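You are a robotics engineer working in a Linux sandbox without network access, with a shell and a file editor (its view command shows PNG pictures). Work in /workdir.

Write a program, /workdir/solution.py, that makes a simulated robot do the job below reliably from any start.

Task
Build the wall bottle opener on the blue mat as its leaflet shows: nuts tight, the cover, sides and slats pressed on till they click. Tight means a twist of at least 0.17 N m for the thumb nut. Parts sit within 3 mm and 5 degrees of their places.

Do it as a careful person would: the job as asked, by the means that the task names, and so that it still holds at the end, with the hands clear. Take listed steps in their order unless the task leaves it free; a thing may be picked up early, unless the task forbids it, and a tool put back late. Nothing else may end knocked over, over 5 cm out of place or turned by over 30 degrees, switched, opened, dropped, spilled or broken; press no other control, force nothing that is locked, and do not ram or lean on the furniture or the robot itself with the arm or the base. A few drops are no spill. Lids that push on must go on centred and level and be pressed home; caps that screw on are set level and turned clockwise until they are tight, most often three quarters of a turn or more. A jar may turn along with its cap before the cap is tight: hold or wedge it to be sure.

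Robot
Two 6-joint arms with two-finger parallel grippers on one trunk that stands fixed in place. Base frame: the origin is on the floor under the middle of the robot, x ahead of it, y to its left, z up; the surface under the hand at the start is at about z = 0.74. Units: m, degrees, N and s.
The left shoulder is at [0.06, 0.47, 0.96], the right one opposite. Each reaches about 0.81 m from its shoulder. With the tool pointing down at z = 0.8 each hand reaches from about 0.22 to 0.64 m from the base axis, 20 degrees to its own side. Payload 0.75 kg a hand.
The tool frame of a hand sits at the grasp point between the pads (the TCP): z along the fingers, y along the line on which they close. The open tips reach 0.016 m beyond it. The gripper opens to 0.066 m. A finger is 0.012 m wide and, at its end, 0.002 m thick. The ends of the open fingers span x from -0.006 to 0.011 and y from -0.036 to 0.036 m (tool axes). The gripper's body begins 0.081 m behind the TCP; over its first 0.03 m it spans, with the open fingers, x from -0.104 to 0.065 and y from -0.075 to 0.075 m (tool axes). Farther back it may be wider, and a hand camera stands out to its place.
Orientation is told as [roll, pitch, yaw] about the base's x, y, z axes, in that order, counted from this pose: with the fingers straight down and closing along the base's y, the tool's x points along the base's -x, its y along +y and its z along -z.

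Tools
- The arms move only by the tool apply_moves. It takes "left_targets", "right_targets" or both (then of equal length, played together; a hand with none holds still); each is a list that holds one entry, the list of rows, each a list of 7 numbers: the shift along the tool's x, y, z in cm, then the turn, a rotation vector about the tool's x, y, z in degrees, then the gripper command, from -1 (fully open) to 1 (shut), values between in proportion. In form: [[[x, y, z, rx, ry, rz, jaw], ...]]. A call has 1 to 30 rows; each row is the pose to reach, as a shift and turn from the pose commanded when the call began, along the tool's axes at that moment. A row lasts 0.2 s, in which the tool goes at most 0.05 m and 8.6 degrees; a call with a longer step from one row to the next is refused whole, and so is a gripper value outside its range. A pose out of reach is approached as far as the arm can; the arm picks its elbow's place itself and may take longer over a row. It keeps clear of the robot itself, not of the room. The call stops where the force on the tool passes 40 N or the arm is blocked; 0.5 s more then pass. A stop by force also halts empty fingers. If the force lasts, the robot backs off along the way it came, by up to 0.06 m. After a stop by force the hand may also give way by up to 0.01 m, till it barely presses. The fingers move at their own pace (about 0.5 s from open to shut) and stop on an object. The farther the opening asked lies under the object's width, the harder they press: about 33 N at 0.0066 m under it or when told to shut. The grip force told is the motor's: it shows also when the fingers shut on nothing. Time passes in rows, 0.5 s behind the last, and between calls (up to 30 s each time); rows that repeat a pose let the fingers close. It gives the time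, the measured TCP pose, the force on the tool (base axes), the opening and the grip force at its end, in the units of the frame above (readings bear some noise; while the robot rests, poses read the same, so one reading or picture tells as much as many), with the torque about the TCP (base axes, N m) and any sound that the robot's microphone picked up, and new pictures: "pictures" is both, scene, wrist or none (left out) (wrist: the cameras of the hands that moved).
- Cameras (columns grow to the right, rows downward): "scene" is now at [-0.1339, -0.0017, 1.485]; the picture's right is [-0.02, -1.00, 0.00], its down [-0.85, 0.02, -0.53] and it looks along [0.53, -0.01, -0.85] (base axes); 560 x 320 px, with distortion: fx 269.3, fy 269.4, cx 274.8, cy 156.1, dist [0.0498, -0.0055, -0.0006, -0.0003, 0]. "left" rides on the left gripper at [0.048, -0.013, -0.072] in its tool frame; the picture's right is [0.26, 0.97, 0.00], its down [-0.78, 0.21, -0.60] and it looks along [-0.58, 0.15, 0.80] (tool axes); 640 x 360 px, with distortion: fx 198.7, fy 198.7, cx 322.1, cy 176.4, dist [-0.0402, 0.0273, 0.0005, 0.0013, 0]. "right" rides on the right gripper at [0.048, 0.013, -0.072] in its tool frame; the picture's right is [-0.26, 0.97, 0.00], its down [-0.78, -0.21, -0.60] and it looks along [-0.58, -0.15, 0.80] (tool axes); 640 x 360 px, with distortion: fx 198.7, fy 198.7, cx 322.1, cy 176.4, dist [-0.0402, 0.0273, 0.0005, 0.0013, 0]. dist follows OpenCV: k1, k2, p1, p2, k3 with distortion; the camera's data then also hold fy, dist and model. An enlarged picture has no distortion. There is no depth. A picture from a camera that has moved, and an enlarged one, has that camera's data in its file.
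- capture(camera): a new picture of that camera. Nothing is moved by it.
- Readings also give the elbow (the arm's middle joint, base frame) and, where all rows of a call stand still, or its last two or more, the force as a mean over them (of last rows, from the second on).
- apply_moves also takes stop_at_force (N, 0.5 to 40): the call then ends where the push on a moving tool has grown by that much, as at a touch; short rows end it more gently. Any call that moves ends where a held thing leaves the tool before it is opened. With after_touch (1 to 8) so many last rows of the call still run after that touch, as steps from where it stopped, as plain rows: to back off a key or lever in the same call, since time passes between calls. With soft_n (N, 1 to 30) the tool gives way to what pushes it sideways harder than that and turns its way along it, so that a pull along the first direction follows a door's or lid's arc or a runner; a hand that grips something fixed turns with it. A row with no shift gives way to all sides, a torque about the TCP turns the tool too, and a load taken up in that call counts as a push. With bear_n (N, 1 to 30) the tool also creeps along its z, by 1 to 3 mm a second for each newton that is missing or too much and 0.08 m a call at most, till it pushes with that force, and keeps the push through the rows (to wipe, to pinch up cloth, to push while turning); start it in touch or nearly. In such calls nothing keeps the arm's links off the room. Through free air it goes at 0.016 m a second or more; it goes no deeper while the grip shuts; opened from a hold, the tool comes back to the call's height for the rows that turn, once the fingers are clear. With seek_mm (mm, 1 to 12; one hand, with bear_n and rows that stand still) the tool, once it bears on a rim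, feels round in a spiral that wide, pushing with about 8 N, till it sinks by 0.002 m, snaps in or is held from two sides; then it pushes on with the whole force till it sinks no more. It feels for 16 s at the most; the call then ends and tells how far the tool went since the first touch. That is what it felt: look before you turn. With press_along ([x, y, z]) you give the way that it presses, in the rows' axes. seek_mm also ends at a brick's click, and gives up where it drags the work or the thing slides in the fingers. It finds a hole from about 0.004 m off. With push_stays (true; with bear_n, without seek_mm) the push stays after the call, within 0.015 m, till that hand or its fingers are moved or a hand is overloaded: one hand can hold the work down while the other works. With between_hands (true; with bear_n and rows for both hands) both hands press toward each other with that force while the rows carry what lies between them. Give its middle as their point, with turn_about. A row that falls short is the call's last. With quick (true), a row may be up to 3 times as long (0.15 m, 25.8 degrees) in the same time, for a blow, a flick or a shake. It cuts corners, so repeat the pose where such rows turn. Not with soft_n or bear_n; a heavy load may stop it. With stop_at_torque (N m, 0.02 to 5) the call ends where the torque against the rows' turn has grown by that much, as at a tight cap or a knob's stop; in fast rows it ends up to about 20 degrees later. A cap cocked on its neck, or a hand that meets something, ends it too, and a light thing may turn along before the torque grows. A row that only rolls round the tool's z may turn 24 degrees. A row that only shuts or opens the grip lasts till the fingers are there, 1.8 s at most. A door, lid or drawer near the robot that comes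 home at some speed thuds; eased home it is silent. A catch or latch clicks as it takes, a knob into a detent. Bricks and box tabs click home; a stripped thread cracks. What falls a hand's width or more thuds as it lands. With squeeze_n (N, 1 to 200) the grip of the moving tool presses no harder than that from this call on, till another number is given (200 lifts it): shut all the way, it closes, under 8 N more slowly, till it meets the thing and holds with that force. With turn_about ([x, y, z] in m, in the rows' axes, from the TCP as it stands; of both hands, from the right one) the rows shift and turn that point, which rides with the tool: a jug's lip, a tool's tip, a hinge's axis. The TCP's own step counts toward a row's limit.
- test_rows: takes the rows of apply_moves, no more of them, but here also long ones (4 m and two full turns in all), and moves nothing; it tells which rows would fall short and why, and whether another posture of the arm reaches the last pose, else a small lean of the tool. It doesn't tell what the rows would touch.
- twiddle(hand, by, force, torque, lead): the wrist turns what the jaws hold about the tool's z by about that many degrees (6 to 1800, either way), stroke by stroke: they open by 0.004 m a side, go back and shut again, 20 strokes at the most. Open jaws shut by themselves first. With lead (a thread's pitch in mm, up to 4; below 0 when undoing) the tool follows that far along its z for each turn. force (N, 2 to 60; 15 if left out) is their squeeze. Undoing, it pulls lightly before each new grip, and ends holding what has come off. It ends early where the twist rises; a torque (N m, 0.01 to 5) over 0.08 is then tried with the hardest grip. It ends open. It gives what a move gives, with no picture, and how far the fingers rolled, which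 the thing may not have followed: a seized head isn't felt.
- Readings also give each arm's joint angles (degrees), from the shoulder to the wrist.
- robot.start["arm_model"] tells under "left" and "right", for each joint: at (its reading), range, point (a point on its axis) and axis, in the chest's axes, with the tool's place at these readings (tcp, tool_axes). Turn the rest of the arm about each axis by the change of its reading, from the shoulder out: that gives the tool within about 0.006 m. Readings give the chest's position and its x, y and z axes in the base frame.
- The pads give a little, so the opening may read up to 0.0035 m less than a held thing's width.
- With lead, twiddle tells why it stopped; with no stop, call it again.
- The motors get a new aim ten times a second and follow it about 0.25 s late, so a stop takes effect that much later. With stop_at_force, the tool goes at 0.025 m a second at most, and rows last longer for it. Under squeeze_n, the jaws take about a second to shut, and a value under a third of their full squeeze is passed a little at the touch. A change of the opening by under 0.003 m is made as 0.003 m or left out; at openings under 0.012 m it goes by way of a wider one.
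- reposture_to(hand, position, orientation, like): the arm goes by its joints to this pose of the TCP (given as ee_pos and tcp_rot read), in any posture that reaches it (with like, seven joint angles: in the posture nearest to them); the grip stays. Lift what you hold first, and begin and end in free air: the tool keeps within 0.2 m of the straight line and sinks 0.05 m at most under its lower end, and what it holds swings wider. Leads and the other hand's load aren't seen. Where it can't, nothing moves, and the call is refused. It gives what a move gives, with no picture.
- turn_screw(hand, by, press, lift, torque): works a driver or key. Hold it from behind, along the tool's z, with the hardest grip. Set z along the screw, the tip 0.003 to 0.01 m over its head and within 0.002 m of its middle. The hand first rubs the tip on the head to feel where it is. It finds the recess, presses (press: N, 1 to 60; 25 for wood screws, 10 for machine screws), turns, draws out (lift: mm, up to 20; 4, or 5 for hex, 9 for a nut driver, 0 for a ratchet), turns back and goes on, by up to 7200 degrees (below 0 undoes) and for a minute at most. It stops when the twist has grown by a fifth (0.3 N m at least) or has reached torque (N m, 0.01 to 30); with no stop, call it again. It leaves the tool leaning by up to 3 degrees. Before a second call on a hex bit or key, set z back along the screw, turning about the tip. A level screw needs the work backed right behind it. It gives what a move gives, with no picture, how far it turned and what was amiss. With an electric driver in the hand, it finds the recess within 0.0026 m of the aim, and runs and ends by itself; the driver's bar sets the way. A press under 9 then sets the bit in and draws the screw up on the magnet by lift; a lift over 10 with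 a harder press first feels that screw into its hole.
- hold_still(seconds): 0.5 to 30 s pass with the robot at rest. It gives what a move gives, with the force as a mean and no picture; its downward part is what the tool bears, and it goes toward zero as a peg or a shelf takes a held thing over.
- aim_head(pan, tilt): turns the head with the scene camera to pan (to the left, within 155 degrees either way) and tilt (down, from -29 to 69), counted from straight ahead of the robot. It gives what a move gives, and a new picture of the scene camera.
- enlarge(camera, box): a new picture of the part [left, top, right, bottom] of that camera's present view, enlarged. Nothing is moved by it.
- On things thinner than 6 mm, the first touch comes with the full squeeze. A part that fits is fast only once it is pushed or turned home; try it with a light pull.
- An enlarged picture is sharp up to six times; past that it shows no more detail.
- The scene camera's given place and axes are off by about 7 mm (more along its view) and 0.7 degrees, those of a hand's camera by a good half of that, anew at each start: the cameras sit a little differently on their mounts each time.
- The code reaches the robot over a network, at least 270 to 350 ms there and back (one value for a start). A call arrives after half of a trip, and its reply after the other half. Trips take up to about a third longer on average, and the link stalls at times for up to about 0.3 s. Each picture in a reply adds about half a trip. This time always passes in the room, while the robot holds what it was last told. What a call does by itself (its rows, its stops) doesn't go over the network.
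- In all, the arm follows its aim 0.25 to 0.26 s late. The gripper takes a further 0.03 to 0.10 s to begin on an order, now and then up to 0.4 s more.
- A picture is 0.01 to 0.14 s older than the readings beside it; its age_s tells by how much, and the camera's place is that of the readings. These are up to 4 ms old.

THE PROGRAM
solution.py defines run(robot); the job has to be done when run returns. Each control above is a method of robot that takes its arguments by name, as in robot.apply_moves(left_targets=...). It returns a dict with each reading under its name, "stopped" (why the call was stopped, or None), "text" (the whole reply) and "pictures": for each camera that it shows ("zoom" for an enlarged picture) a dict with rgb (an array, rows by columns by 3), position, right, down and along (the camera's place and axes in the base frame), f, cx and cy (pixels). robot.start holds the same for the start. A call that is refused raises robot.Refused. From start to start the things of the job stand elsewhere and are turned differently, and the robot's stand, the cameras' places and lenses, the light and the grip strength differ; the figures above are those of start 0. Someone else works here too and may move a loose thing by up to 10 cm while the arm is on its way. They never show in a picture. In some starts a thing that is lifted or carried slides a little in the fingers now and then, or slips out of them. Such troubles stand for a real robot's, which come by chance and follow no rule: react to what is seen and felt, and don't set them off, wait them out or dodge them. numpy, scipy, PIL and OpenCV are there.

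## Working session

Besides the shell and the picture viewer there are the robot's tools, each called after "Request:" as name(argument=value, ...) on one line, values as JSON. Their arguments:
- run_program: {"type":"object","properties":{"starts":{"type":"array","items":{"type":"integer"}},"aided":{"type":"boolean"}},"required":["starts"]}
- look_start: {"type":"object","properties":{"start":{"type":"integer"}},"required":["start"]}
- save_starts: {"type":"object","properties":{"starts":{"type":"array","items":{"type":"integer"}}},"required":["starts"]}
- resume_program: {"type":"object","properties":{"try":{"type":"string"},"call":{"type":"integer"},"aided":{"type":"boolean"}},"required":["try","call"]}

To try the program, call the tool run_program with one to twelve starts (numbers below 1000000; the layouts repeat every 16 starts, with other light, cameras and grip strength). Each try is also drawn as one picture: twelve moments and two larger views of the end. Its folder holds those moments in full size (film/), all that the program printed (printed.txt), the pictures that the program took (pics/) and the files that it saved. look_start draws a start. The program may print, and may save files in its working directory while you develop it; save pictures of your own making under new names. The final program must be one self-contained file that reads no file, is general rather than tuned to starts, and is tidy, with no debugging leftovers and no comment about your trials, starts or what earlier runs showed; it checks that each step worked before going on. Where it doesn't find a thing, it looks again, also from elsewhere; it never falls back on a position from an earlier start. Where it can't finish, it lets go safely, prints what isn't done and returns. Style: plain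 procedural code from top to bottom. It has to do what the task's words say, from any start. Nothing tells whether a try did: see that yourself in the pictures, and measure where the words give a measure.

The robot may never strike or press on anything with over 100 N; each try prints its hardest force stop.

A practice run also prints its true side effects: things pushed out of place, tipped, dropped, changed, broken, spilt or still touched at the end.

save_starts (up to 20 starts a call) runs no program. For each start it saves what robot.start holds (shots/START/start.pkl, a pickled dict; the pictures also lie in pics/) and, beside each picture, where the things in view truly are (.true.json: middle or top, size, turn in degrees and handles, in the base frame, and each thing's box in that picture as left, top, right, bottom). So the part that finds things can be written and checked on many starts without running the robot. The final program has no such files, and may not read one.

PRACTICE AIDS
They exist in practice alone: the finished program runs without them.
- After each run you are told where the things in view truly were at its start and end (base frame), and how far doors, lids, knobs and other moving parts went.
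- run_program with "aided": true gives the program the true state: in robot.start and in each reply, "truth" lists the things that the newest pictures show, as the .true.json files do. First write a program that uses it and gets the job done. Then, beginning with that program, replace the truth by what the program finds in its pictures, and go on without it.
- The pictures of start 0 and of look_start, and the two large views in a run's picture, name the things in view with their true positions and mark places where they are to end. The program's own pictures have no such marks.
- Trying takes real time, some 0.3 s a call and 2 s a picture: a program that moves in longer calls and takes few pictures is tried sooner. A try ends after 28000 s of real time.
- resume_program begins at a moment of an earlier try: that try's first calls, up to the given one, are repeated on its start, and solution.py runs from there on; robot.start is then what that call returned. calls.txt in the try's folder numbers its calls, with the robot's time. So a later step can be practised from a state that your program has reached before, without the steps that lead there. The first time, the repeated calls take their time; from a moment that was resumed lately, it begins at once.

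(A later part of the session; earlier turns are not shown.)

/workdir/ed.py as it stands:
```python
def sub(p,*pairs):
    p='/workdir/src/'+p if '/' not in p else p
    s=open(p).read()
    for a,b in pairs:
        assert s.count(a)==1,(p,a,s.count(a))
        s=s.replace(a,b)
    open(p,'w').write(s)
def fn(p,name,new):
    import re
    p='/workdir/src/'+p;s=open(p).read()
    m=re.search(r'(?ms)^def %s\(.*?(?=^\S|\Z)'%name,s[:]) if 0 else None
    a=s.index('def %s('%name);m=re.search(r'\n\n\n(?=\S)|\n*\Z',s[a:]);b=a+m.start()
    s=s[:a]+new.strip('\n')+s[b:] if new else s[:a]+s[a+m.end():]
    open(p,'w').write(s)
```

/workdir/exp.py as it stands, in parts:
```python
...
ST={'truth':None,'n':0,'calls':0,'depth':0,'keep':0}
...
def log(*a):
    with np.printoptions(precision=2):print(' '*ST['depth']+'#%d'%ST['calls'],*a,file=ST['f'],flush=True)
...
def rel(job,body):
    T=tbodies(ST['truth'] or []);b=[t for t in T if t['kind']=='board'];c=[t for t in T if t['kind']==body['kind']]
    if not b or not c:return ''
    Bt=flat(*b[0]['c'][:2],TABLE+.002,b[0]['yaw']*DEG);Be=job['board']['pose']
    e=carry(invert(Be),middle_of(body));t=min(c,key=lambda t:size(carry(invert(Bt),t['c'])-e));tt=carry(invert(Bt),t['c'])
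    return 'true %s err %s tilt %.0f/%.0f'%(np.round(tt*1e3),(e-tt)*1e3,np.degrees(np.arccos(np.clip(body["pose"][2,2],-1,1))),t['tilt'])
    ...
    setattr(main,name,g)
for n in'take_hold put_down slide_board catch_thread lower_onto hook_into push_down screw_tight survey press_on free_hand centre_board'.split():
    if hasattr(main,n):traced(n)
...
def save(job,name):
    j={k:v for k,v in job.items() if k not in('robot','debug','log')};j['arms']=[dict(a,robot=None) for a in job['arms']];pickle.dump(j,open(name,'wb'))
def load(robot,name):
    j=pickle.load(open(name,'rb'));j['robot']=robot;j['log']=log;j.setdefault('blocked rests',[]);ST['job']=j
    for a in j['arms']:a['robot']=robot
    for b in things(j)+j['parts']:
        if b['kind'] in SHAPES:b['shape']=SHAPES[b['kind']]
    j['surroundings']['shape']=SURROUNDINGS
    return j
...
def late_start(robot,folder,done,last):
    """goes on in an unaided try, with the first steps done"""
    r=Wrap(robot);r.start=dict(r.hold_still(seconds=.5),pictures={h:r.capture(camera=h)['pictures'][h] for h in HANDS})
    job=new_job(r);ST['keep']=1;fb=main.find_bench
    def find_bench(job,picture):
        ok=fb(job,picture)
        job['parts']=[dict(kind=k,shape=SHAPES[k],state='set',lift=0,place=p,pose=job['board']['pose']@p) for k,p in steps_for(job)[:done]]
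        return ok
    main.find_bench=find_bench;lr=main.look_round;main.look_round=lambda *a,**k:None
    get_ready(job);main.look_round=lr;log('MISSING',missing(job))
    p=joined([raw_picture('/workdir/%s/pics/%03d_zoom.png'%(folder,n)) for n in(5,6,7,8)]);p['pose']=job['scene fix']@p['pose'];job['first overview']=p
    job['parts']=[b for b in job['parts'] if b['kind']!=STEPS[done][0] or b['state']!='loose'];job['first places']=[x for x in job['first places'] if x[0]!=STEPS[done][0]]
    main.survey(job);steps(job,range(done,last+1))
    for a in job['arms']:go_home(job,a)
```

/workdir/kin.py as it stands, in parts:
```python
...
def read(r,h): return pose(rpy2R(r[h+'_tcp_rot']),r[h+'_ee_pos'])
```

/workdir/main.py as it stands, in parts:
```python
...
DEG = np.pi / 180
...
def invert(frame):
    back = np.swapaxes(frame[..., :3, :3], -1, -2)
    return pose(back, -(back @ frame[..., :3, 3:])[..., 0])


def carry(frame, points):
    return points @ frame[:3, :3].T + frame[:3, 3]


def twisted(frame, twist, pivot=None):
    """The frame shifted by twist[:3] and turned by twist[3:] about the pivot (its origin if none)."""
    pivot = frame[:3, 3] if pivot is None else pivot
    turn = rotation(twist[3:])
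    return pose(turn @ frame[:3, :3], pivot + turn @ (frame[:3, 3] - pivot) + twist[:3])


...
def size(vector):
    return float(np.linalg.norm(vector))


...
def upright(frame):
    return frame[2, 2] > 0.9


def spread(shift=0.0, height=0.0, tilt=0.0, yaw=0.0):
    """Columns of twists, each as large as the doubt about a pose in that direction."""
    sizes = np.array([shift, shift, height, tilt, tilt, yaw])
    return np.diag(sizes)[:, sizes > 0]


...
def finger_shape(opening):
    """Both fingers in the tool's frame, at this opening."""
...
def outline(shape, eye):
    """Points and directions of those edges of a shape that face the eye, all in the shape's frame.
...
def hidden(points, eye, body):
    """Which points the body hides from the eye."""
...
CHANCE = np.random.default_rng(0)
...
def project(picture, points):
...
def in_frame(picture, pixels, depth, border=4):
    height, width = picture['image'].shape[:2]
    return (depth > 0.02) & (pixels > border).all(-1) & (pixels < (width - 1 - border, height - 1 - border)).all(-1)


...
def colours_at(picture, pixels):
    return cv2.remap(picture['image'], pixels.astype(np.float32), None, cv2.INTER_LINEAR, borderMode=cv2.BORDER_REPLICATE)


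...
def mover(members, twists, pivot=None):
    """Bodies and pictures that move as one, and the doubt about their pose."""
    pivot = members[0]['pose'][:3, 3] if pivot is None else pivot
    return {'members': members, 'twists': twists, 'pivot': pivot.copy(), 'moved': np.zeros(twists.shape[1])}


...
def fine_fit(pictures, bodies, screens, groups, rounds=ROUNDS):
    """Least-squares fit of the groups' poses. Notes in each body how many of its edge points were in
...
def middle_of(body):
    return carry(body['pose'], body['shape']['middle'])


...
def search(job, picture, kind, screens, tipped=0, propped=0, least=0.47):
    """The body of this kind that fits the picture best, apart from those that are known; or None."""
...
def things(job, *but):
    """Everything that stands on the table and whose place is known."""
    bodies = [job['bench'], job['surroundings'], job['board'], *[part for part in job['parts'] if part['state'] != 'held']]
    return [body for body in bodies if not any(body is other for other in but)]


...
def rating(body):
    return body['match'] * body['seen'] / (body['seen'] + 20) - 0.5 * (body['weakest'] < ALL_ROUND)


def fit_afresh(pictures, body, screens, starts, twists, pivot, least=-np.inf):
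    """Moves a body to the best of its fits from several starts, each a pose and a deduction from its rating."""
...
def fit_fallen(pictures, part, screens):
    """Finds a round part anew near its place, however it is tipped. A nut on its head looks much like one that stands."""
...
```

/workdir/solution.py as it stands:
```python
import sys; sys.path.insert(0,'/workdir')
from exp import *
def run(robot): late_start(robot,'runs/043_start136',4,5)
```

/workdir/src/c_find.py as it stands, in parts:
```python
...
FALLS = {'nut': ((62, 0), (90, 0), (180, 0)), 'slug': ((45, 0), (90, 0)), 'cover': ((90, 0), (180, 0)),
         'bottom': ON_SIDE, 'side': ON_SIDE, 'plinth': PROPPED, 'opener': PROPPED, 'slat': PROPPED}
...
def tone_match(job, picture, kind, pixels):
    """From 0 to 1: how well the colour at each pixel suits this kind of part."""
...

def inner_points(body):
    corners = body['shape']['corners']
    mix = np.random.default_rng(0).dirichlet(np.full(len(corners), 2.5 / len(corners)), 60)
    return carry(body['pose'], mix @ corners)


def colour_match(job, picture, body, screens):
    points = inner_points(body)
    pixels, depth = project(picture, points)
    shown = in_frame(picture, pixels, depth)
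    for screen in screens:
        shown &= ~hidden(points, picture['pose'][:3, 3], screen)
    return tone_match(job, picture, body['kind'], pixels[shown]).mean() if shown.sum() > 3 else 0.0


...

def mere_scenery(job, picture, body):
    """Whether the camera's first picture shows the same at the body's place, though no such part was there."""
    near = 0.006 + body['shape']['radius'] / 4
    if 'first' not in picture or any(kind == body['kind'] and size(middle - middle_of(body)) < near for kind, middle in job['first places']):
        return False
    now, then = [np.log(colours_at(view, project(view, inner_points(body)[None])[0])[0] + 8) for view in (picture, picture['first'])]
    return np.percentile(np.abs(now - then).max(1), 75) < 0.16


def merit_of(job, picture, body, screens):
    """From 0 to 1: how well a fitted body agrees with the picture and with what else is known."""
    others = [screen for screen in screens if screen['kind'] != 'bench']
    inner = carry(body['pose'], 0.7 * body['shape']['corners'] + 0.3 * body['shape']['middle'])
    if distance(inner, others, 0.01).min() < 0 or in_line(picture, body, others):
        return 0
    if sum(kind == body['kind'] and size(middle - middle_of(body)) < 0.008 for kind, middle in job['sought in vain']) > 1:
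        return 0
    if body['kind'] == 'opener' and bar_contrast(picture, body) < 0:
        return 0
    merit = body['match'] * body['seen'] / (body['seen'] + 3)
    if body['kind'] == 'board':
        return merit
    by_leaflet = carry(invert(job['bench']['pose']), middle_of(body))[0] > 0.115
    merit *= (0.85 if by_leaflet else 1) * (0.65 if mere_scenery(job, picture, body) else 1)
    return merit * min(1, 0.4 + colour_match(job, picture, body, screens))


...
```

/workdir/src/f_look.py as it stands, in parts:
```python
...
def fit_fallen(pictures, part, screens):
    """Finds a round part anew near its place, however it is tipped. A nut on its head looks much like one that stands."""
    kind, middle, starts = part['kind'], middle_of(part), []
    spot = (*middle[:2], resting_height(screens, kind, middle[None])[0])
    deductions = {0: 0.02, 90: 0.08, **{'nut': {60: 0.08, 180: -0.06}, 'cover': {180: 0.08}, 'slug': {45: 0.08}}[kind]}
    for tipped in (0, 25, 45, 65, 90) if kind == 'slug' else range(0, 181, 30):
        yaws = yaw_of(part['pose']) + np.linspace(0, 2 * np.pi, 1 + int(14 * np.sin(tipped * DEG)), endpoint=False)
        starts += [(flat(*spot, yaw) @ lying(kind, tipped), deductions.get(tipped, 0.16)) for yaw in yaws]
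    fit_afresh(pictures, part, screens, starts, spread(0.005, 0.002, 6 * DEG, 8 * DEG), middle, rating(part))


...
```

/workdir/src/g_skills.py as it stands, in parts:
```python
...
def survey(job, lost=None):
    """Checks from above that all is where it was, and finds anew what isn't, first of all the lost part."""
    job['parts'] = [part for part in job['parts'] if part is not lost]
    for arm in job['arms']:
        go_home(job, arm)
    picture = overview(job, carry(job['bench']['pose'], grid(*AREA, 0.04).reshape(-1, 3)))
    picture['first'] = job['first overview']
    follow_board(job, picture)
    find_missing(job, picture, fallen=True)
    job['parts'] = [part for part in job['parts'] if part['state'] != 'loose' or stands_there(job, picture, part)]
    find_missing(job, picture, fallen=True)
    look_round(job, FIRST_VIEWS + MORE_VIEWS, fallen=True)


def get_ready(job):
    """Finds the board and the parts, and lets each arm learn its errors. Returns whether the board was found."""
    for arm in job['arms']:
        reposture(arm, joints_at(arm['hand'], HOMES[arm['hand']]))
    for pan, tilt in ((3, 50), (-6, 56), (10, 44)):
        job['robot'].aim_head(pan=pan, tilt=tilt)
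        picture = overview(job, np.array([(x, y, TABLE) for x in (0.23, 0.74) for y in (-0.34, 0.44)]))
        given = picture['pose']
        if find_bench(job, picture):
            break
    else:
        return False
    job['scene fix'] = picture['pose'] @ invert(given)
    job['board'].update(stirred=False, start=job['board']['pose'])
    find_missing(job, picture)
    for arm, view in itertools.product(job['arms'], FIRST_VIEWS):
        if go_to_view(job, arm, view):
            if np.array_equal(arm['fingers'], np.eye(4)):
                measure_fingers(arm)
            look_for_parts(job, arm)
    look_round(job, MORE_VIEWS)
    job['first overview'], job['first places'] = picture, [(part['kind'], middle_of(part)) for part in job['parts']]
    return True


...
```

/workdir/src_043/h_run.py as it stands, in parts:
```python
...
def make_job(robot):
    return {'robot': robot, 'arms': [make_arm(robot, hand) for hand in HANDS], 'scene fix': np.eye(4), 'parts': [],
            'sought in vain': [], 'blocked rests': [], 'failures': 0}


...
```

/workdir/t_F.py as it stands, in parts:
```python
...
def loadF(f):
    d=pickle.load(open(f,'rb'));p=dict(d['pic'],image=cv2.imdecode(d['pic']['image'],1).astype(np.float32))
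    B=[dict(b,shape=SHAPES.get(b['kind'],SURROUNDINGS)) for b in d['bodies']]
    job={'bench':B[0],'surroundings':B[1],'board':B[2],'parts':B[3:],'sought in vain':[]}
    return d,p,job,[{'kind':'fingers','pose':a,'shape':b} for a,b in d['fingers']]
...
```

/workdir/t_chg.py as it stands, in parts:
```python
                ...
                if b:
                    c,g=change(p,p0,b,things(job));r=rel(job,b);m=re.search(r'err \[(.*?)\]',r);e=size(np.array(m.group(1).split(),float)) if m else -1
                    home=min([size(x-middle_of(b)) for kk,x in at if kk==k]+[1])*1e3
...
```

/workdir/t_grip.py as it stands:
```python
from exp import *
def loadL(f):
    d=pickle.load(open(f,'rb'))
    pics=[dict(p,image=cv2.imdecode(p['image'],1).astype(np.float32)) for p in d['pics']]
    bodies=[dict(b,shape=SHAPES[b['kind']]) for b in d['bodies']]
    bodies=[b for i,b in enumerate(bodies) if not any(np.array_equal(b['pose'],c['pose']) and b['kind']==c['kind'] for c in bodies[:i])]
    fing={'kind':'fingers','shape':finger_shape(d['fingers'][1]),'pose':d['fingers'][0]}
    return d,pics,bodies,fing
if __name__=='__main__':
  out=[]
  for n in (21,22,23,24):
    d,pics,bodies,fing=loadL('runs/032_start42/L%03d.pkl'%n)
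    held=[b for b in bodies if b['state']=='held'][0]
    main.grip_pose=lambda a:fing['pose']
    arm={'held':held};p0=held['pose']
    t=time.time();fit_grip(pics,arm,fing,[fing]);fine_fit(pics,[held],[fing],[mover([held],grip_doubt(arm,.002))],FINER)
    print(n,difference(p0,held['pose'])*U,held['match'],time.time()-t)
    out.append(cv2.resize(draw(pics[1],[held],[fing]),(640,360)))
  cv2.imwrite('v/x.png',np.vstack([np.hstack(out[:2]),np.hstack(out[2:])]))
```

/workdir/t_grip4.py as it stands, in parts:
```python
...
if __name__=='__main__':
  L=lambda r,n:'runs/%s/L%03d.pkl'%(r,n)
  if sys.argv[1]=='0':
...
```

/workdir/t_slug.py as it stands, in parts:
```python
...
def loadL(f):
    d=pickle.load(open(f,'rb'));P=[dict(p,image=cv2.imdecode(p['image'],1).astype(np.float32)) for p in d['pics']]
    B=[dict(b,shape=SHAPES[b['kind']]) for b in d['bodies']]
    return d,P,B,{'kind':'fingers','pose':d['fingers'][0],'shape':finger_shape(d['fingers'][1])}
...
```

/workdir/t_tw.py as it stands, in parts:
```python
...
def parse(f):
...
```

View /tmp/m.png

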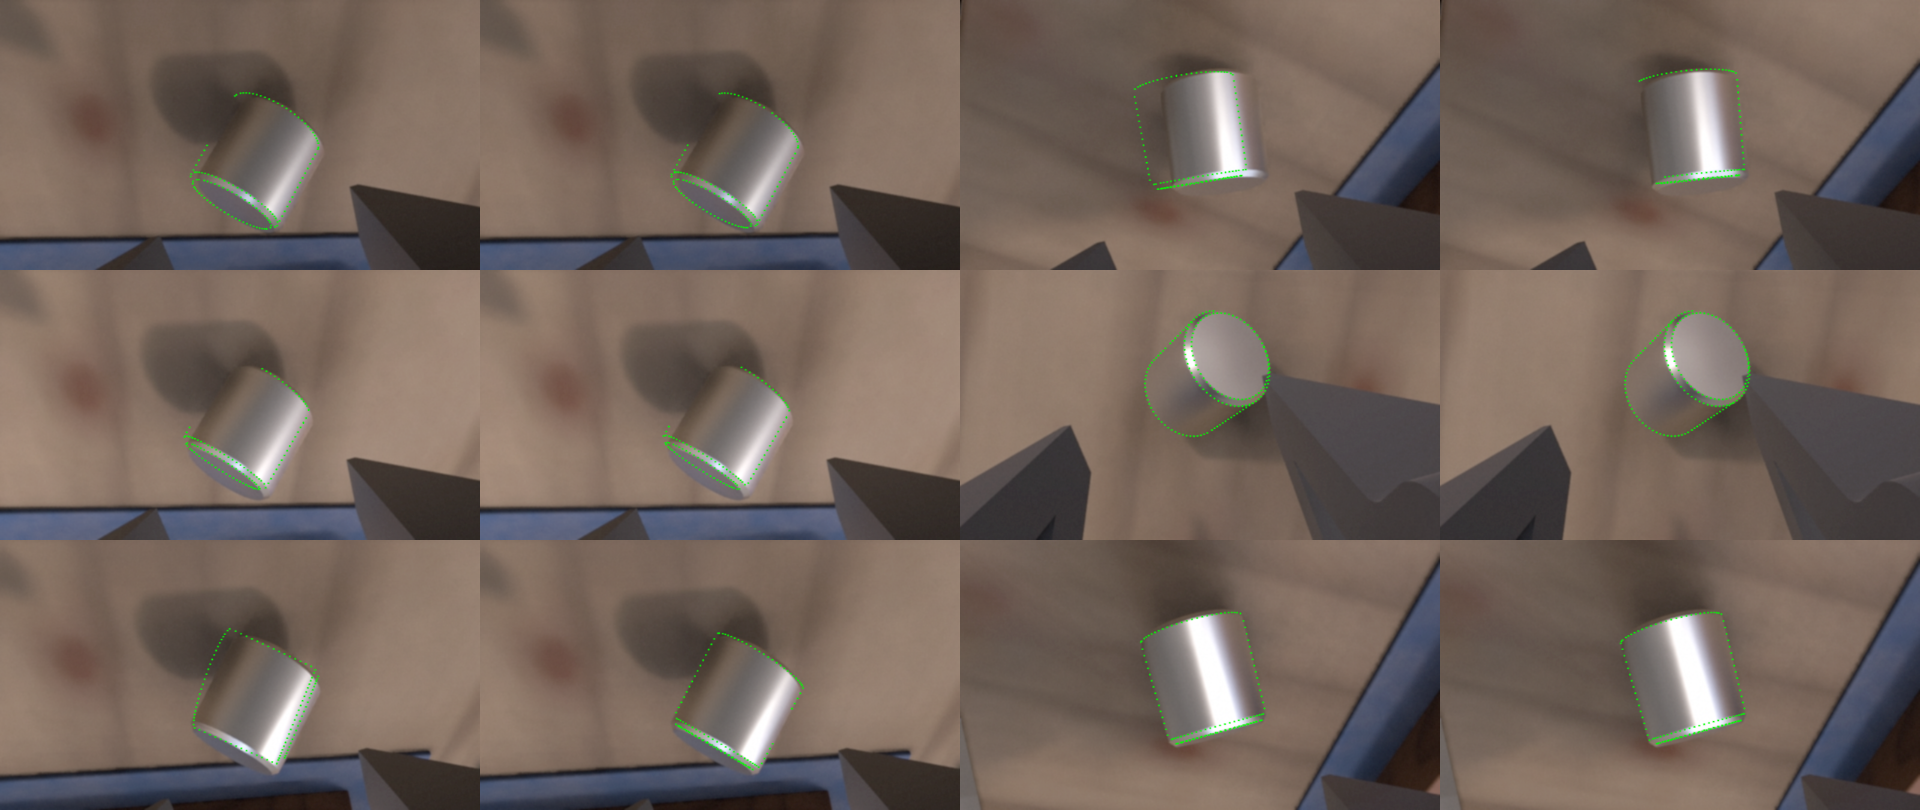

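```bash
cd /workdir; export PYTHONPATH=.:$PYTHONPATH OMP_NUM_THREADS=1; cat > t_slug2.py <<'E'
exec(open('t_slug.py').read().split('out=[]')[0])
d,P,B,F=loadL('runs/045_start136/L008.pkl');s=[b for b in B if b['kind']=='slug'][0];sc=[F]+[b for b in B if b is not s]
a=dict(s,match=0,seen=0,weakest=0);fit_fallen(P,a,sc)
eye=P[1]['pose'][:3,3];pts,al,idx=outline(a['shape'],carry(invert(a['pose']),eye));pts=carry(a['pose'],pts)
print(len(pts),[(b['kind'],hidden(pts,eye,b).sum()) for b in [a]+sc]);print(carry(invert(F['pose']),eye)*1e3)
E
python3 t_slug2.py
```

```text
154 [('slug', np.int64(0)), ('fingers', np.int64(0)), ('bench', np.int64(0)), ('board', np.int64(0)), ('plinth', np.int64(0)), ('opener', np.int64(0)), ('nut', np.int64(0)), ('nut', np.int64(0)), ('side', np.int64(0)), ('side', np.int64(0)), ('bottom', np.int64(0)), ('slat', np.int64(0)), ('slat', np.int64(0)), ('cover', np.int64(0)), ('slug', np.int64(24))]
[ 44.5  16.5 -75.4]
```

```bash
cd /workdir; export PYTHONPATH=.:$PYTHONPATH OMP_NUM_THREADS=1; sed -i "s/if b is not s\]/if b['kind']!='slug']/" t_slug.py; python3 t_slug.py
```

```text
7 std 0.47/175 w0.36 true [224. -24.  11.] err [-0.4 -1.8 -2. ] tilt 48/42 [5.3 5.2 6.7] 1s
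7 std 0.48/177 w0.33 true [224. -24.  11.] err [-0.1 -1.7 -1.5] tilt 46/42 [5.3 4.9 6.9] 1s
7 dense 0.54/186 w0.22 true [224. -24.  11.] err [ 0.3 -1.5  0.5] tilt 41/42 [5.3 4.  7.5]
8 std 0.43/190 w0.28 true [224. -24.  11.] err [ 0.8 -2.5  2.4] tilt 47/42 [6.6 3.  6.9] 1s
8 std 0.51/185 w0.28 true [224. -24.  11.] err [ 1.9 -1.   1.2] tilt 41/42 [5.1 4.1 7.5] 1s
8 dense 0.69/186 w0.43 true [224. -24.  11.] err [ 0.3 -2.2  1. ] tilt 42/42 [5.5 3.8 7.4]
12 std 0.62/175 w0.45 true [219. -25.  11.] err [ 1.   2.1 -1.4] tilt 48/42 [5.4 5.1 6.7] 1s
12 std 0.62/175 w0.45 true [219. -25.  11.] err [ 1.1  2.1 -1.4] tilt 48/42 [5.4 5.1 6.7] 1s
12 dense 0.63/178 w0.44 true [219. -25.  11.] err [ 1.3  2.1 -1.2] tilt 48/42 [5.5 5.  6.7]
13 std 0.51/178 w0.35 true [219. -25.  11.] err [ 0.1 -0.4  0.3] tilt 52/42 [6.6 4.2 6.2] 1s
13 std 0.52/178 w0.35 true [219. -25.  11.] err [ 0.2 -0.4  0.4] tilt 52/42 [6.6 4.2 6.2] 1s
13 dense 0.55/173 w0.38 true [219. -25.  11.] err [-0.3  0.9 -1.3] tilt 52/42 [6.7 4.1 6.2]
14 std 0.68/244 w0.61 true [219. -25.  11.] err [0.5 1.7 0.5] tilt 42/42 [5.5 3.8 7.4] 1s
14 std 0.68/244 w0.61 true [219. -25.  11.] err [0.5 1.7 0.5] tilt 42/42 [5.5 3.8 7.4] 1s
14 dense 0.67/251 w0.60 true [219. -25.  11.] err [0.5 1.6 0.3] tilt 42/42 [5.5 3.8 7.4]
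15 std 0.71/180 w0.61 true [219. -25.  11.] err [0.7 1.  0.6] tilt 45/42 [5.9 3.9 7.1] 1s
15 std 0.71/180 w0.61 true [219. -25.  11.] err [0.7 1.  0.6] tilt 45/42 [5.9 3.9 7.1] 1s
15 dense 0.71/179 w0.61 true [219. -25.  11.] err [0.7 1.  0.6] tilt 45/42 [5.9 3.9 7.1]
```

```bash
cd /workdir; export PYTHONPATH=.:$PYTHONPATH OMP_NUM_THREADS=1; cat > t_pol.py <<'E'
from t_grip4 import *
import re
def loadL(f):
    d=pickle.load(open(f,'rb'));P=[dict(p,image=cv2.imdecode(p['image'],1).astype(np.float32)) for p in d['pics']]
    B=[dict(b,shape=SHAPES[b['kind']]) for b in d['bodies']]
    return d,P,B,{'kind':'fingers','pose':d['fingers'][0],'shape':finger_shape(d['fingers'][1])}
fs=[]
for lg in sorted(glob.glob('runs/04[125]*/log.txt')):
    prev=''
    for l in open(lg):
        m=re.search(r' L(\d+) (ok|BAD) x\d.* (nut|slug|cover) .*tilt \d+/(\d+)',l)
        if m and 'take_hold' in prev and 20<int(m[4]):fs.append((lg[:-7]+'L%03d.pkl'%int(m[1]),m[3]))
        prev=l
for f,k in fs[int(sys.argv[1])::2]:
    d,P,B,F=loadL(f);s=B[-1]
    if s['kind']!=k:continue
    sc=[F]+[b for b in B if size(b['pose'][:3,3]-s['pose'][:3,3])>1e-6];job={'board':[b for b in B if b['kind']=='board'][0]};ST['truth']=d['truth']
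    a=dict(s);fine_fit(P,[a],sc,[mover([a],spread(1e-5,1e-5,1e-5,1e-5))],FINER);fit_fallen(P,a,sc);b=dict(a);m=middle_of(a)
    tw=spread(0.005, 0.002, 6 * DEG, 8 * DEG)
    fit_afresh(P,b,sc,[(twisted(b['pose'],tw@CHANCE.normal(0,.5,6),m),.01) for _ in range(24)],tw/3,m,rating(b))
    def show(x):
        r=rel(job,x);e=re.search(r'err \[(.*?)\]',r);return '%.2f/%d w%.2f e%.1f %s'%(x['match'],x['seen'],x['weakest'],size(np.array(e[1].split(),float)) if e else -1,r[r.find('tilt'):])
    print(f[5:-4],k,show(a),'->',show(b) if b['pose'] is not a['pose'] else '',flush=True)
E
time (python3 t_pol.py 0 > /tmp/a0 & python3 t_pol.py 1 > /tmp/a1; wait); cat /tmp/a0 /tmp/a1 | wc -l;  cat /tmp/a0 /tmp/a1 | sort | grep -v -- '-> $'
```

```text
86
041_start100/L063 nut 0.71/41 w0.14 e135.0 tilt 88/163 -> 0.77/42 w0.18 e135.9 tilt 89/163
041_start100/L072 nut 0.75/311 w0.73 e0.5 tilt 163/163 -> 0.76/309 w0.74 e0.6 tilt 163/163
041_start101/L022 nut 0.76/242 w0.74 e1.7 tilt 92/93 -> 0.78/242 w0.76 e2.0 tilt 92/93
041_start101/L025 nut 0.74/246 w0.71 e3.1 tilt 90/90 -> 0.76/245 w0.72 e3.2 tilt 90/90
041_start103/L034 nut 0.69/218 w0.68 e2.8 tilt 90/90 -> 0.74/216 w0.71 e2.9 tilt 87/90
041_start103/L037 nut 0.78/280 w0.74 e9.0 tilt 89/90 -> 0.80/283 w0.78 e9.0 tilt 89/90
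041_start106/L020 nut 0.66/287 w0.62 e0.5 tilt 180/180 -> 0.68/253 w0.64 e1.0 tilt 180/180
041_start106/L027 nut 0.65/256 w0.61 e0.9 tilt 90/90 -> 0.69/256 w0.63 e1.1 tilt 90/90
041_start108/L034 nut 0.55/242 w0.52 e0.6 tilt 95/90 -> 0.74/232 w0.71 e0.6 tilt 90/90
041_start108/L037 nut 0.76/246 w0.67 e0.9 tilt 90/90 -> 0.78/244 w0.70 e1.1 tilt 90/90
041_start109/L039 nut 0.75/258 w0.64 e1.2 tilt 91/90 -> 0.76/256 w0.70 e1.8 tilt 91/90
041_start109/L040 nut 0.65/250 w0.63 e1.0 tilt 93/90 -> 0.67/246 w0.64 e0.9 tilt 91/90
041_start109/L043 nut 0.67/253 w0.60 e0.9 tilt 90/90 -> 0.68/252 w0.63 e1.4 tilt 91/90
041_start109/L066 nut 0.78/227 w0.70 e2.1 tilt 90/90 -> 0.79/230 w0.72 e2.2 tilt 90/90
041_start109/L073 nut 0.71/35 w0.50 e147.5 tilt 89/90 -> 0.73/36 w0.49 e147.7 tilt 86/90
041_start109/L075 nut 0.65/236 w0.61 e4.4 tilt 90/90 -> 0.66/234 w0.64 e4.4 tilt 91/90
042_start116/L042 nut 0.64/288 w0.61 e1.3 tilt 179/180 -> 0.69/296 w0.66 e1.4 tilt 179/180
042_start119/L022 nut 0.75/182 w0.68 e0.5 tilt 90/90 -> 0.77/240 w0.68 e0.7 tilt 87/90
042_start119/L039 nut 0.70/321 w0.66 e0.7 tilt 89/90 -> 0.72/322 w0.68 e0.5 tilt 89/90
042_start119/L065 slug 0.56/136 w0.46 e4.1 tilt 91/90 -> 0.74/171 w0.62 e1.2 tilt 88/90
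042_start120/L019 nut 0.65/212 w0.63 e6.3 tilt 92/90 -> 0.82/225 w0.75 e0.3 tilt 92/90
042_start120/L020 nut 0.49/246 w0.48 e5.3 tilt 93/90 -> 0.60/235 w0.57 e3.6 tilt 92/90
042_start120/L021 nut 0.48/214 w0.40 e7.2 tilt 65/90 -> 0.50/214 w0.40 e7.7 tilt 65/90
042_start120/L022 nut 0.58/219 w0.46 e9.5 tilt 118/90 -> 0.61/203 w0.55 e10.0 tilt 117/90
042_start123/L024 nut 0.71/201 w0.63 e1.4 tilt 91/90 -> 0.76/221 w0.64 e1.6 tilt 92/90
042_start123/L025 nut 0.79/210 w0.75 e4.6 tilt 85/90 -> 0.84/251 w0.74 e4.7 tilt 90/90
042_start123/L026 nut 0.71/252 w0.68 e9.1 tilt 91/90 -> 0.72/252 w0.70 e9.1 tilt 91/90
042_start123/L027 nut 0.75/222 w0.71 e0.9 tilt 89/90 -> 0.79/222 w0.71 e0.6 tilt 87/90
042_start123/L028 nut 0.70/222 w0.62 e1.1 tilt 86/90 -> 0.78/251 w0.66 e1.3 tilt 89/90
045_start136/L007 slug 0.48/178 w0.33 e2.2 tilt 46/42 -> 0.52/184 w0.32 e2.2 tilt 42/42
045_start136/L008 slug 0.44/190 w0.29 e3.6 tilt 47/42 -> 0.66/186 w0.40 e2.8 tilt 42/42
045_start136/L013 slug 0.46/174 w0.32 e5.2 tilt 52/42 -> 0.52/174 w0.34 e0.3 tilt 52/42
real	1m28.479s
user	2m51.523s
sys	0m1.360s
```

```bash
cd /workdir; export PYTHONPATH=.:$PYTHONPATH OMP_NUM_THREADS=1; python3 - <<'E'
from ed import *
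fn('c_find.py','inner_points','''
def shown_points(picture, body, screens):
    """Points within a body that the picture shows past the screens."""
    corners = body['shape']['corners']
    mix = np.random.default_rng(0).dirichlet(np.full(len(corners), 2.5 / len(corners)), 60)
    points = carry(body['pose'], mix @ corners)
    shown = in_frame(picture, *project(picture, points))
    for screen in screens:
        shown &= ~hidden(points, picture['pose'][:3, 3], screen)
    return points[shown]
''')
fn('c_find.py','colour_match','''
def colour_match(job, picture, body, screens):
    points = shown_points(picture, body, screens)
    return tone_match(job, picture, body['kind'], project(picture, points)[0]).mean() if len(points) > 3 else 0.0
''')
fn('c_find.py','mere_scenery','''
def mere_scenery(job, body, screens):
    """Whether the first and the last picture from above show the same at the body's place, though no such part was there."""
    places = [middle for kind, middle in job['first places'] if kind == body['kind']]
    if len(job['overviews']) < 2 or any(size(place - middle_of(body)) < 0.006 + body['shape']['radius'] / 4 for place in places):
        return False
    points = shown_points(job['overviews'][1], body, screens)
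    if len(points) < 25:
        return False
    first, last = [np.log(colours_at(picture, project(picture, points[None])[0])[0] + 8) for picture in job['overviews']]
    return np.percentile(np.abs(last - first).max(1), 75) < 0.16
''')
sub('c_find.py',("mere_scenery(job, picture, body) else","mere_scenery(job, body, screens) else"))
sub('g_skills.py',("    picture['first'] = job['first overview']\n","    job['overviews'][1:] = [picture]\n"),
("job['first overview'], job['first places'] = picture, [","job['overviews'], job['first places'] = [picture], ["))
sub('h_run.py',("""            'sought in vain': [], 'blocked rests': [], 'failures': 0}""","""            'overviews': [], 'first places': [], 'sought in vain': [], 'blocked rests': [], 'failures': 0}"""))
sub('f_look.py',("""    fit_afresh(pictures, part, screens, starts, spread(0.005, 0.002, 6 * DEG, 8 * DEG), middle, rating(part))
""","""    twists = spread(0.005, 0.002, 6 * DEG, 8 * DEG)
    fit_afresh(pictures, part, screens, starts, twists, middle, rating(part))
    if not upright(part['pose']):
        starts = [(twisted(part['pose'], twists @ CHANCE.normal(0, 0.5, 6), middle_of(part)), 0.01) for _ in range(24)]
        fit_afresh(pictures, part, screens, starts, twists / 3, middle_of(part), rating(part))
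"""))
sub('/workdir/exp.py',("job['first overview']=p","job['overviews']=[p]"),("j['arms']=[dict(a,robot=None) for a in job['arms']];","j['arms']=[dict(a,robot=None) for a in job['arms']];j['overviews']=[{k:p[k] for k in('pose','focal','centre','lens','image')} for p in job['overviews']];"),("j.setdefault('blocked rests',[]);","j.setdefault('blocked rests',[]);j.setdefault('overviews',[]);j.setdefault('first places',[]);"))
E
python3 build.py; df -h /workdir | tail -1; du -sh runs; cat > t_chg2.py <<'E'
from t_chg import *
# hand searches: with and without the filter
fs=sorted(glob.glob('runs/04[125]_*/F*.pkl'));seen=set();T=[];last=None
for f in fs:
    d=pickle.load(open(f,'rb'))
    if not d['fingers']:last=f;continue
    key=(f[:-9],tuple(d['missing']),tuple(np.round(d['pic']['pose'][:3,3]*20)))
    if key not in seen and '045' not in f:seen.add(key);T.append((f,last))
print(len(T))
for f,last in T[int(sys.argv[1])::2]:
    d,p,job,sc=loadF(f);ST['truth']=d['truth'];p0,at=first(f[:-9]);p1=loadF(last)[1]
    job.update({'overviews':[],'first places':at})
    for k in sorted(set(d['missing'])):
        found=[search(job,p,k,[*things(job),*sc],*fall,least=.5) for fall in ((0,0),*FALLS[k])]
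        b=max(filter(None,found),key=lambda b:b['merit']+.05*(b is found[0]),default=None)
        if b:print(f[5:-4],k,'%.2f'%b['merit'],'SCENERY' if mere_scenery(dict(job,overviews=[p0,p1]),b,things(job)) else 'new',rel(job,b),flush=True)
E
time (python3 t_chg2.py 0 > /tmp/a0 & python3 t_chg2.py 1 > /tmp/a1; wait); cat /tmp/a0 /tmp/a1 | sort
```

```text
/dev/vda        252G   14G   68G  17% /
13G	runs
041_start100/F009 nut 0.55 new true [-140.  -95.   17.] err [159.7 -82.    8.5] tilt 180/153
041_start100/F019 nut 0.52 SCENERY true [225. -62.   8.] err [-168.1 -146.7    5.3] tilt 90/0
041_start109/F003 opener 0.52 SCENERY true [-126. -136.   20.] err [375.8 -15.1  -8.5] tilt 2/0
041_start109/F018 opener 0.61 SCENERY true [-126. -136.   20.] err [408.7  10.7  -0.1] tilt 14/0
041_start109/F026 nut 0.53 new true [-244.  116.   10.] err [-6.2 -7.7 -2.5] tilt 0/90
041_start110/F003 plinth 0.77 new true [-98. -85.  13.] err [ 1.7 -1.2  8. ] tilt 16/18
041_start110/F005 plinth 0.69 new true [-98. -85.  13.] err [ -40.2 -134.8    1.9] tilt 0/18
041_start110/F008 plinth 0.94 new true [-98. -85.  13.] err [ 0.1 -0.8  1.5] tilt 18/18
041_start110/F013 plinth 0.60 SCENERY true [-98. -85.  13.] err [-97.3 189.1   4.1] tilt 33/18
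041_start110/F014 plinth 0.80 new true [-98. -85.  13.] err [-3.3 -0.7  0.9] tilt 18/18
041_start110/F015 plinth 0.61 new true [-98. -85.  13.] err [  -9.  -142.5    5.8] tilt 10/18
041_start110/F016 plinth 0.57 new true [-98. -85.  13.] err [10.5  1.1  5.1] tilt 10/18
041_start110/F029 opener 0.65 new true [-133. -140.   20.] err [ 0.6 -1.4  1.2] tilt 0/0
041_start110/F029 plinth 0.78 new true [-98. -85.  13.] err [ 1.6 -1.   6.5] tilt 16/18
041_start110/F030 opener 0.56 SCENERY true [-133. -140.   20.] err [ 408.8 -101.9   -5.4] tilt 23/0
041_start110/F031 opener 0.52 SCENERY true [-133. -140.   20.] err [371.2  32.7  -3.8] tilt 24/0
041_start110/F035 opener 0.61 new true [-133. -140.   20.] err [-0.8 -5.   9.5] tilt 0/0
041_start110/F036 opener 0.85 SCENERY true [-133. -140.   20.] err [ 77.4 249.   -0.1] tilt 1/0
041_start96/F006 opener 0.71 new true [-106.  -49.   30.] err [-0.7 -0.5  2.7] tilt 16/0
041_start96/F007 opener 0.75 new true [-106.  -49.   30.] err [-0.3  0.4  0.1] tilt 0/0
041_start96/F009 opener 0.73 new true [-106.  -49.   30.] err [-0.6  0.3  1.4] tilt 16/0
041_start96/F011 opener 0.56 SCENERY true [-106.  -49.   30.] err [364.8 -92.7 -19.5] tilt 12/0
041_start96/F015 opener 0.53 new true [-106.  -49.   30.] err [-37.7   2.5   0.3] tilt 18/0
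041_start96/F016 opener 0.63 new true [-106.  -49.   30.] err [0.9 0.9 0.7] tilt 0/0
041_start96/F017 opener 0.51 new true [-106.  -49.   30.] err [ 14.1 -46.   -1.3] tilt 34/0
041_start96/F018 opener 0.72 new true [-106.  -49.   30.] err [-0.2  0.  -0.2] tilt 0/0
041_start97/F002 opener 0.50 SCENERY true [-123. -144.   20.] err [-51.4  -2.4   0. ] tilt 0/0
041_start97/F006 plinth 0.82 new true [-93. -83.  25.] err [-0.2 -0.6  1.5] tilt 1/0
041_start97/F012 nut 0.74 new true [-212.   25.    8.] err [-0.9  0.5  0.3] tilt 0/0
041_start97/F012 opener 0.58 new true [-123. -144.   20.] err [ 0.5 -0.5  0.4] tilt 0/0
041_start97/F012 plinth 0.83 new true [-93. -83.  25.] err [ 0.5 -1.6  2.6] tilt 1/0
041_start97/F014 opener 0.52 SCENERY true [-123. -144.   20.] err [376.8   8.4 -10.2] tilt 23/0
041_start97/F015 opener 0.63 SCENERY true [-123. -144.   20.] err [364.6 -75.9   1.9] tilt 24/0
041_start97/F018 opener 0.54 new true [-123. -144.   20.] err [ 3.3 -4.1 10.5] tilt 8/0
041_start97/F019 opener 0.52 SCENERY true [-123. -144.   20.] err [101.9 248.1 -12.1] tilt 0/0
041_start97/F021 opener 0.53 new true [-123. -144.   20.] err [-17.7   9.6   7.2] tilt 24/0
041_start97/F035 plinth 0.84 new true [-93. -83.  25.] err [ 0.1 -0.6  1.1] tilt 1/0
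041_start97/F036 plinth 0.87 new true [-93. -83.  25.] err [ 0.  -0.7  0.9] tilt 1/0
041_start97/F038 plinth 0.62 SCENERY true [-93. -83.  25.] err [165.5 -70.7  -9.3] tilt 13/0
041_start97/F040 plinth 0.54 SCENERY true [-93. -83.  25.] err [-98.9 -29.8   0.8] tilt 7/0
041_start97/F041 plinth 0.62 new true [-93. -83.  25.] err [ -47.2 -149.1  -10.3] tilt 0/0
041_start98/F005 opener 0.51 new true [-106.  -50.   30.] err [ 7.  -0.1  0.2] tilt 0/0
041_start98/F006 opener 0.59 SCENERY true [-106.  -50.   30.] err [350.6 -49.3 -12.8] tilt 11/0
041_start98/F012 opener 0.56 new true [-106.  -50.   30.] err [2.2 3.9 0.6] tilt 0/0
041_start98/F024 opener 0.71 new true [-106.  -50.   30.] err [ 1.3 -0.2  0.6] tilt 0/0
041_start98/F028 opener 0.52 SCENERY true [-106.  -50.   30.] err [ 337.7 -110.6  -12.4] tilt 21/0
041_start98/F039 opener 0.60 SCENERY true [-106.  -50.   30.] err [388.2 -72.5  -9.8] tilt 8/0
042_start113/F004 slat 0.51 SCENERY true [135.   0.  72.] err [ 69.8  35.6 -54.7] tilt 9/6
042_start113/F007 slat 0.69 new true [ 176. -169.   15.] err [-21.9   5.9  13.2] tilt 6/0
042_start113/F018 slat 0.70 new true [135.   0.  72.] err [ 19.7  95.7 -67.1] tilt 0/6
042_start113/F039 slat 0.73 new true [ 177. -170.   15.] err [-20.3  11.5  12.4] tilt 4/0
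042_start113/F067 slat 0.58 new true [ 113. -169.   15.] err [-0.2 12.   0.6] tilt 0/0
042_start113/F097 slat 0.61 new true [136.   0.  72.] err [ 26.2   2.3 -46.9] tilt 0/6
108
108
real	6m24.386s
user	12m27.286s
sys	0m0.430s
```

```bash
cd /workdir; export PYTHONPATH=.:$PYTHONPATH OMP_NUM_THREADS=1; diff final_043.py final.py; python3 -m pyflakes final.py 2>&1 | head; awk 'length>140' final.py | wc -l
```

```text
481,482c481,482
< FALLS = {'nut': ((62, 0), (90, 0), (180, 0)), 'slug': ON_SIDE, 'cover': ((90, 0), (180, 0)), 'bottom': ON_SIDE, 'side': ON_SIDE,
<          'plinth': PROPPED, 'opener': PROPPED, 'slat': PROPPED}
---
> FALLS = {'nut': ((62, 0), (90, 0), (180, 0)), 'slug': ((45, 0), (90, 0)), 'cover': ((90, 0), (180, 0)),
>          'bottom': ON_SIDE, 'side': ON_SIDE, 'plinth': PROPPED, 'opener': PROPPED, 'slat': PROPPED}
557c557,558
< def colour_match(job, picture, body, screens):
---
> def shown_points(picture, body, screens):
>     """Points within a body that the picture shows past the screens."""
561,562c562
<     pixels, depth = project(picture, points)
<     shown = in_frame(picture, pixels, depth)
---
>     shown = in_frame(picture, *project(picture, points))
565c565,570
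<     return tone_match(job, picture, body['kind'], pixels[shown]).mean() if shown.sum() > 3 else 0.0
---
>     return points[shown]
> 
> 
> def colour_match(job, picture, body, screens):
>     points = shown_points(picture, body, screens)
>     return tone_match(job, picture, body['kind'], project(picture, points)[0]).mean() if len(points) > 3 else 0.0
661a667,678
> def mere_scenery(job, body, screens):
>     """Whether the first and the last picture from above show the same at the body's place, though no such part was there."""
>     places = [middle for kind, middle in job['first places'] if kind == body['kind']]
>     if len(job['overviews']) < 2 or any(size(place - middle_of(body)) < 0.006 + body['shape']['radius'] / 4 for place in places):
>         return False
>     points = shown_points(job['overviews'][1], body, screens)
>     if len(points) < 25:
>         return False
>     first, last = [np.log(colours_at(picture, project(picture, points[None])[0])[0] + 8) for picture in job['overviews']]
>     return np.percentile(np.abs(last - first).max(1), 75) < 0.16
> 
> 
676c693,694
<     return merit * min(1, 0.4 + colour_match(job, picture, body, screens)) * (0.85 if by_leaflet else 1)
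---
>     merit *= (0.85 if by_leaflet else 1) * (0.65 if mere_scenery(job, body, screens) else 1)
>     return merit * min(1, 0.4 + colour_match(job, picture, body, screens))
1436,1437c1454,1456
<     """Finds where the fingers truly are before the hand's camera."""
<     twists = spread(0.005, 0.005, 0.004, 0.004)
---
>     """Finds where the fingers truly are before the hand's camera, whose place is least sure along its view."""
>     mount, twists = arm['mount'], spread(0.005, 0.005, 0.004, 0.004)
>     starts = [pose(place=mount[:3, 2] * depth) for depth in np.arange(-0.016, 0.013, 0.004)]
1441,1448c1460,1468
<         for picture in pictures:
<             picture['pose'] = arm['mount']
<         fingers = dict(fingers_of(arm), pose=arm['fingers'])
<         group = mover([fingers], twists, arm['mount'][:3, 3])
<         rough_fit(pictures[0], [fingers], [], group)
<         fine_fit(pictures[:1], [fingers], [], [group])
<         fine_fit(pictures, [fingers], [], [group])
<         arm['fingers'], twists = fingers['pose'], twists @ np.linalg.cholesky(group['doubt']) * 2
---
>         pictures, fits = [dict(picture, pose=mount) for picture in pictures], []
>         for start in starts:
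>             fingers = dict(fingers_of(arm), pose=start)
>             group = mover([fingers], twists, mount[:3, 3])
>             rough_fit(pictures[0], [fingers], [], group)
>             fine_fit(pictures[:1], [fingers], [], [group])
>             fits.append((fine_fit(pictures, [fingers], [], [group])[0], fingers['pose'], group['doubt']))
>         _, arm['fingers'], doubt = max(fits, key=lambda fit: fit[0])
>         starts, twists = [arm['fingers']], twists @ np.linalg.cholesky(doubt) * 2
1496,1497c1516,1517
<     deductions = {0: 0.02, 90: 0.08, **{'nut': {60: 0.08, 180: -0.06}, 'cover': {180: 0.08}, 'slug': {}}[kind]}
<     for tipped in range(0, 91 if kind == 'slug' else 181, 30):
---
>     deductions = {0: 0.02, 90: 0.08, **{'nut': {60: 0.08, 180: -0.06}, 'cover': {180: 0.08}, 'slug': {45: 0.08}}[kind]}
>     for tipped in (0, 25, 45, 65, 90) if kind == 'slug' else range(0, 181, 30):
1500c1520,1524
<     fit_afresh(pictures, part, screens, starts, spread(0.005, 0.002, 6 * DEG, 8 * DEG), middle, rating(part))
---
>     twists = spread(0.005, 0.002, 6 * DEG, 8 * DEG)
>     fit_afresh(pictures, part, screens, starts, twists, middle, rating(part))
>     if not upright(part['pose']):
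>         starts = [(twisted(part['pose'], twists @ CHANCE.normal(0, 0.5, 6), middle_of(part)), 0.01) for _ in range(24)]
>         fit_afresh(pictures, part, screens, starts, twists / 3, middle_of(part), rating(part))
1697a1722
>     job['overviews'][1:] = [picture]
1725a1751
>     job['overviews'], job['first places'] = [picture], [(part['kind'], middle_of(part)) for part in job['parts']]
2192c2218
<             'sought in vain': [], 'blocked rests': [], 'failures': 0}
---
>             'overviews': [], 'first places': [], 'sought in vain': [], 'blocked rests': [], 'failures': 0}
python3.13: No module named pyflakes
1
```

View /workdir/runs/043_start141/film.png

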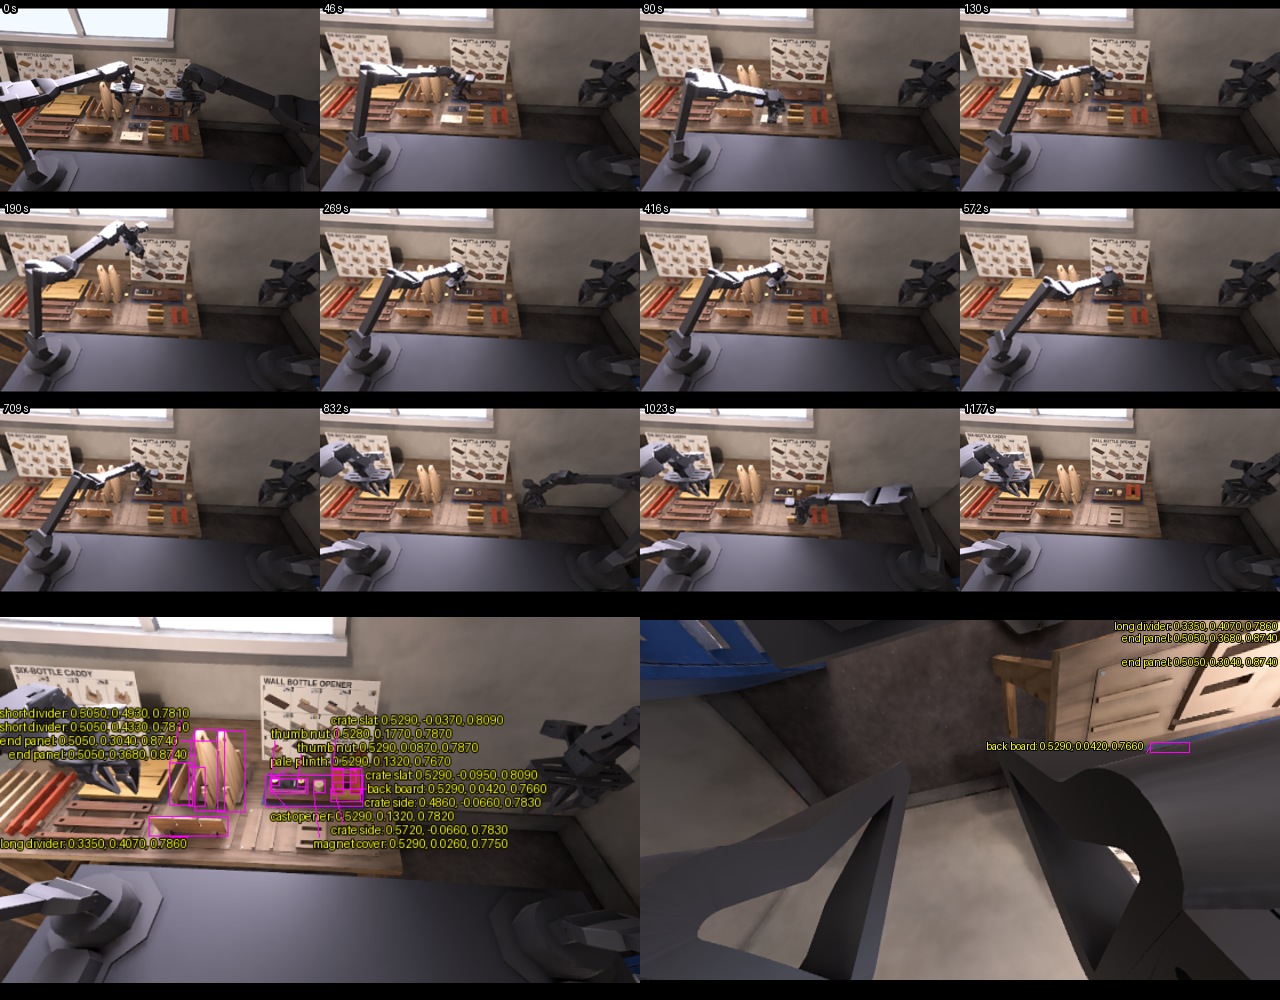

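```bash
cd /workdir; cp final.py final_046.py; cp final.py solution.py; rm -rf src_046; cp -r src src_046; python3 -c "import ast;ast.parse(open('solution.py').read())"; awk 'length>140' solution.py
```

```text
    loose = [carry(part['pose'], surface_points(*part['shape']['solids'][0][1:], 0.01)) for part in job['parts'] if part['state'] == 'loose']
```

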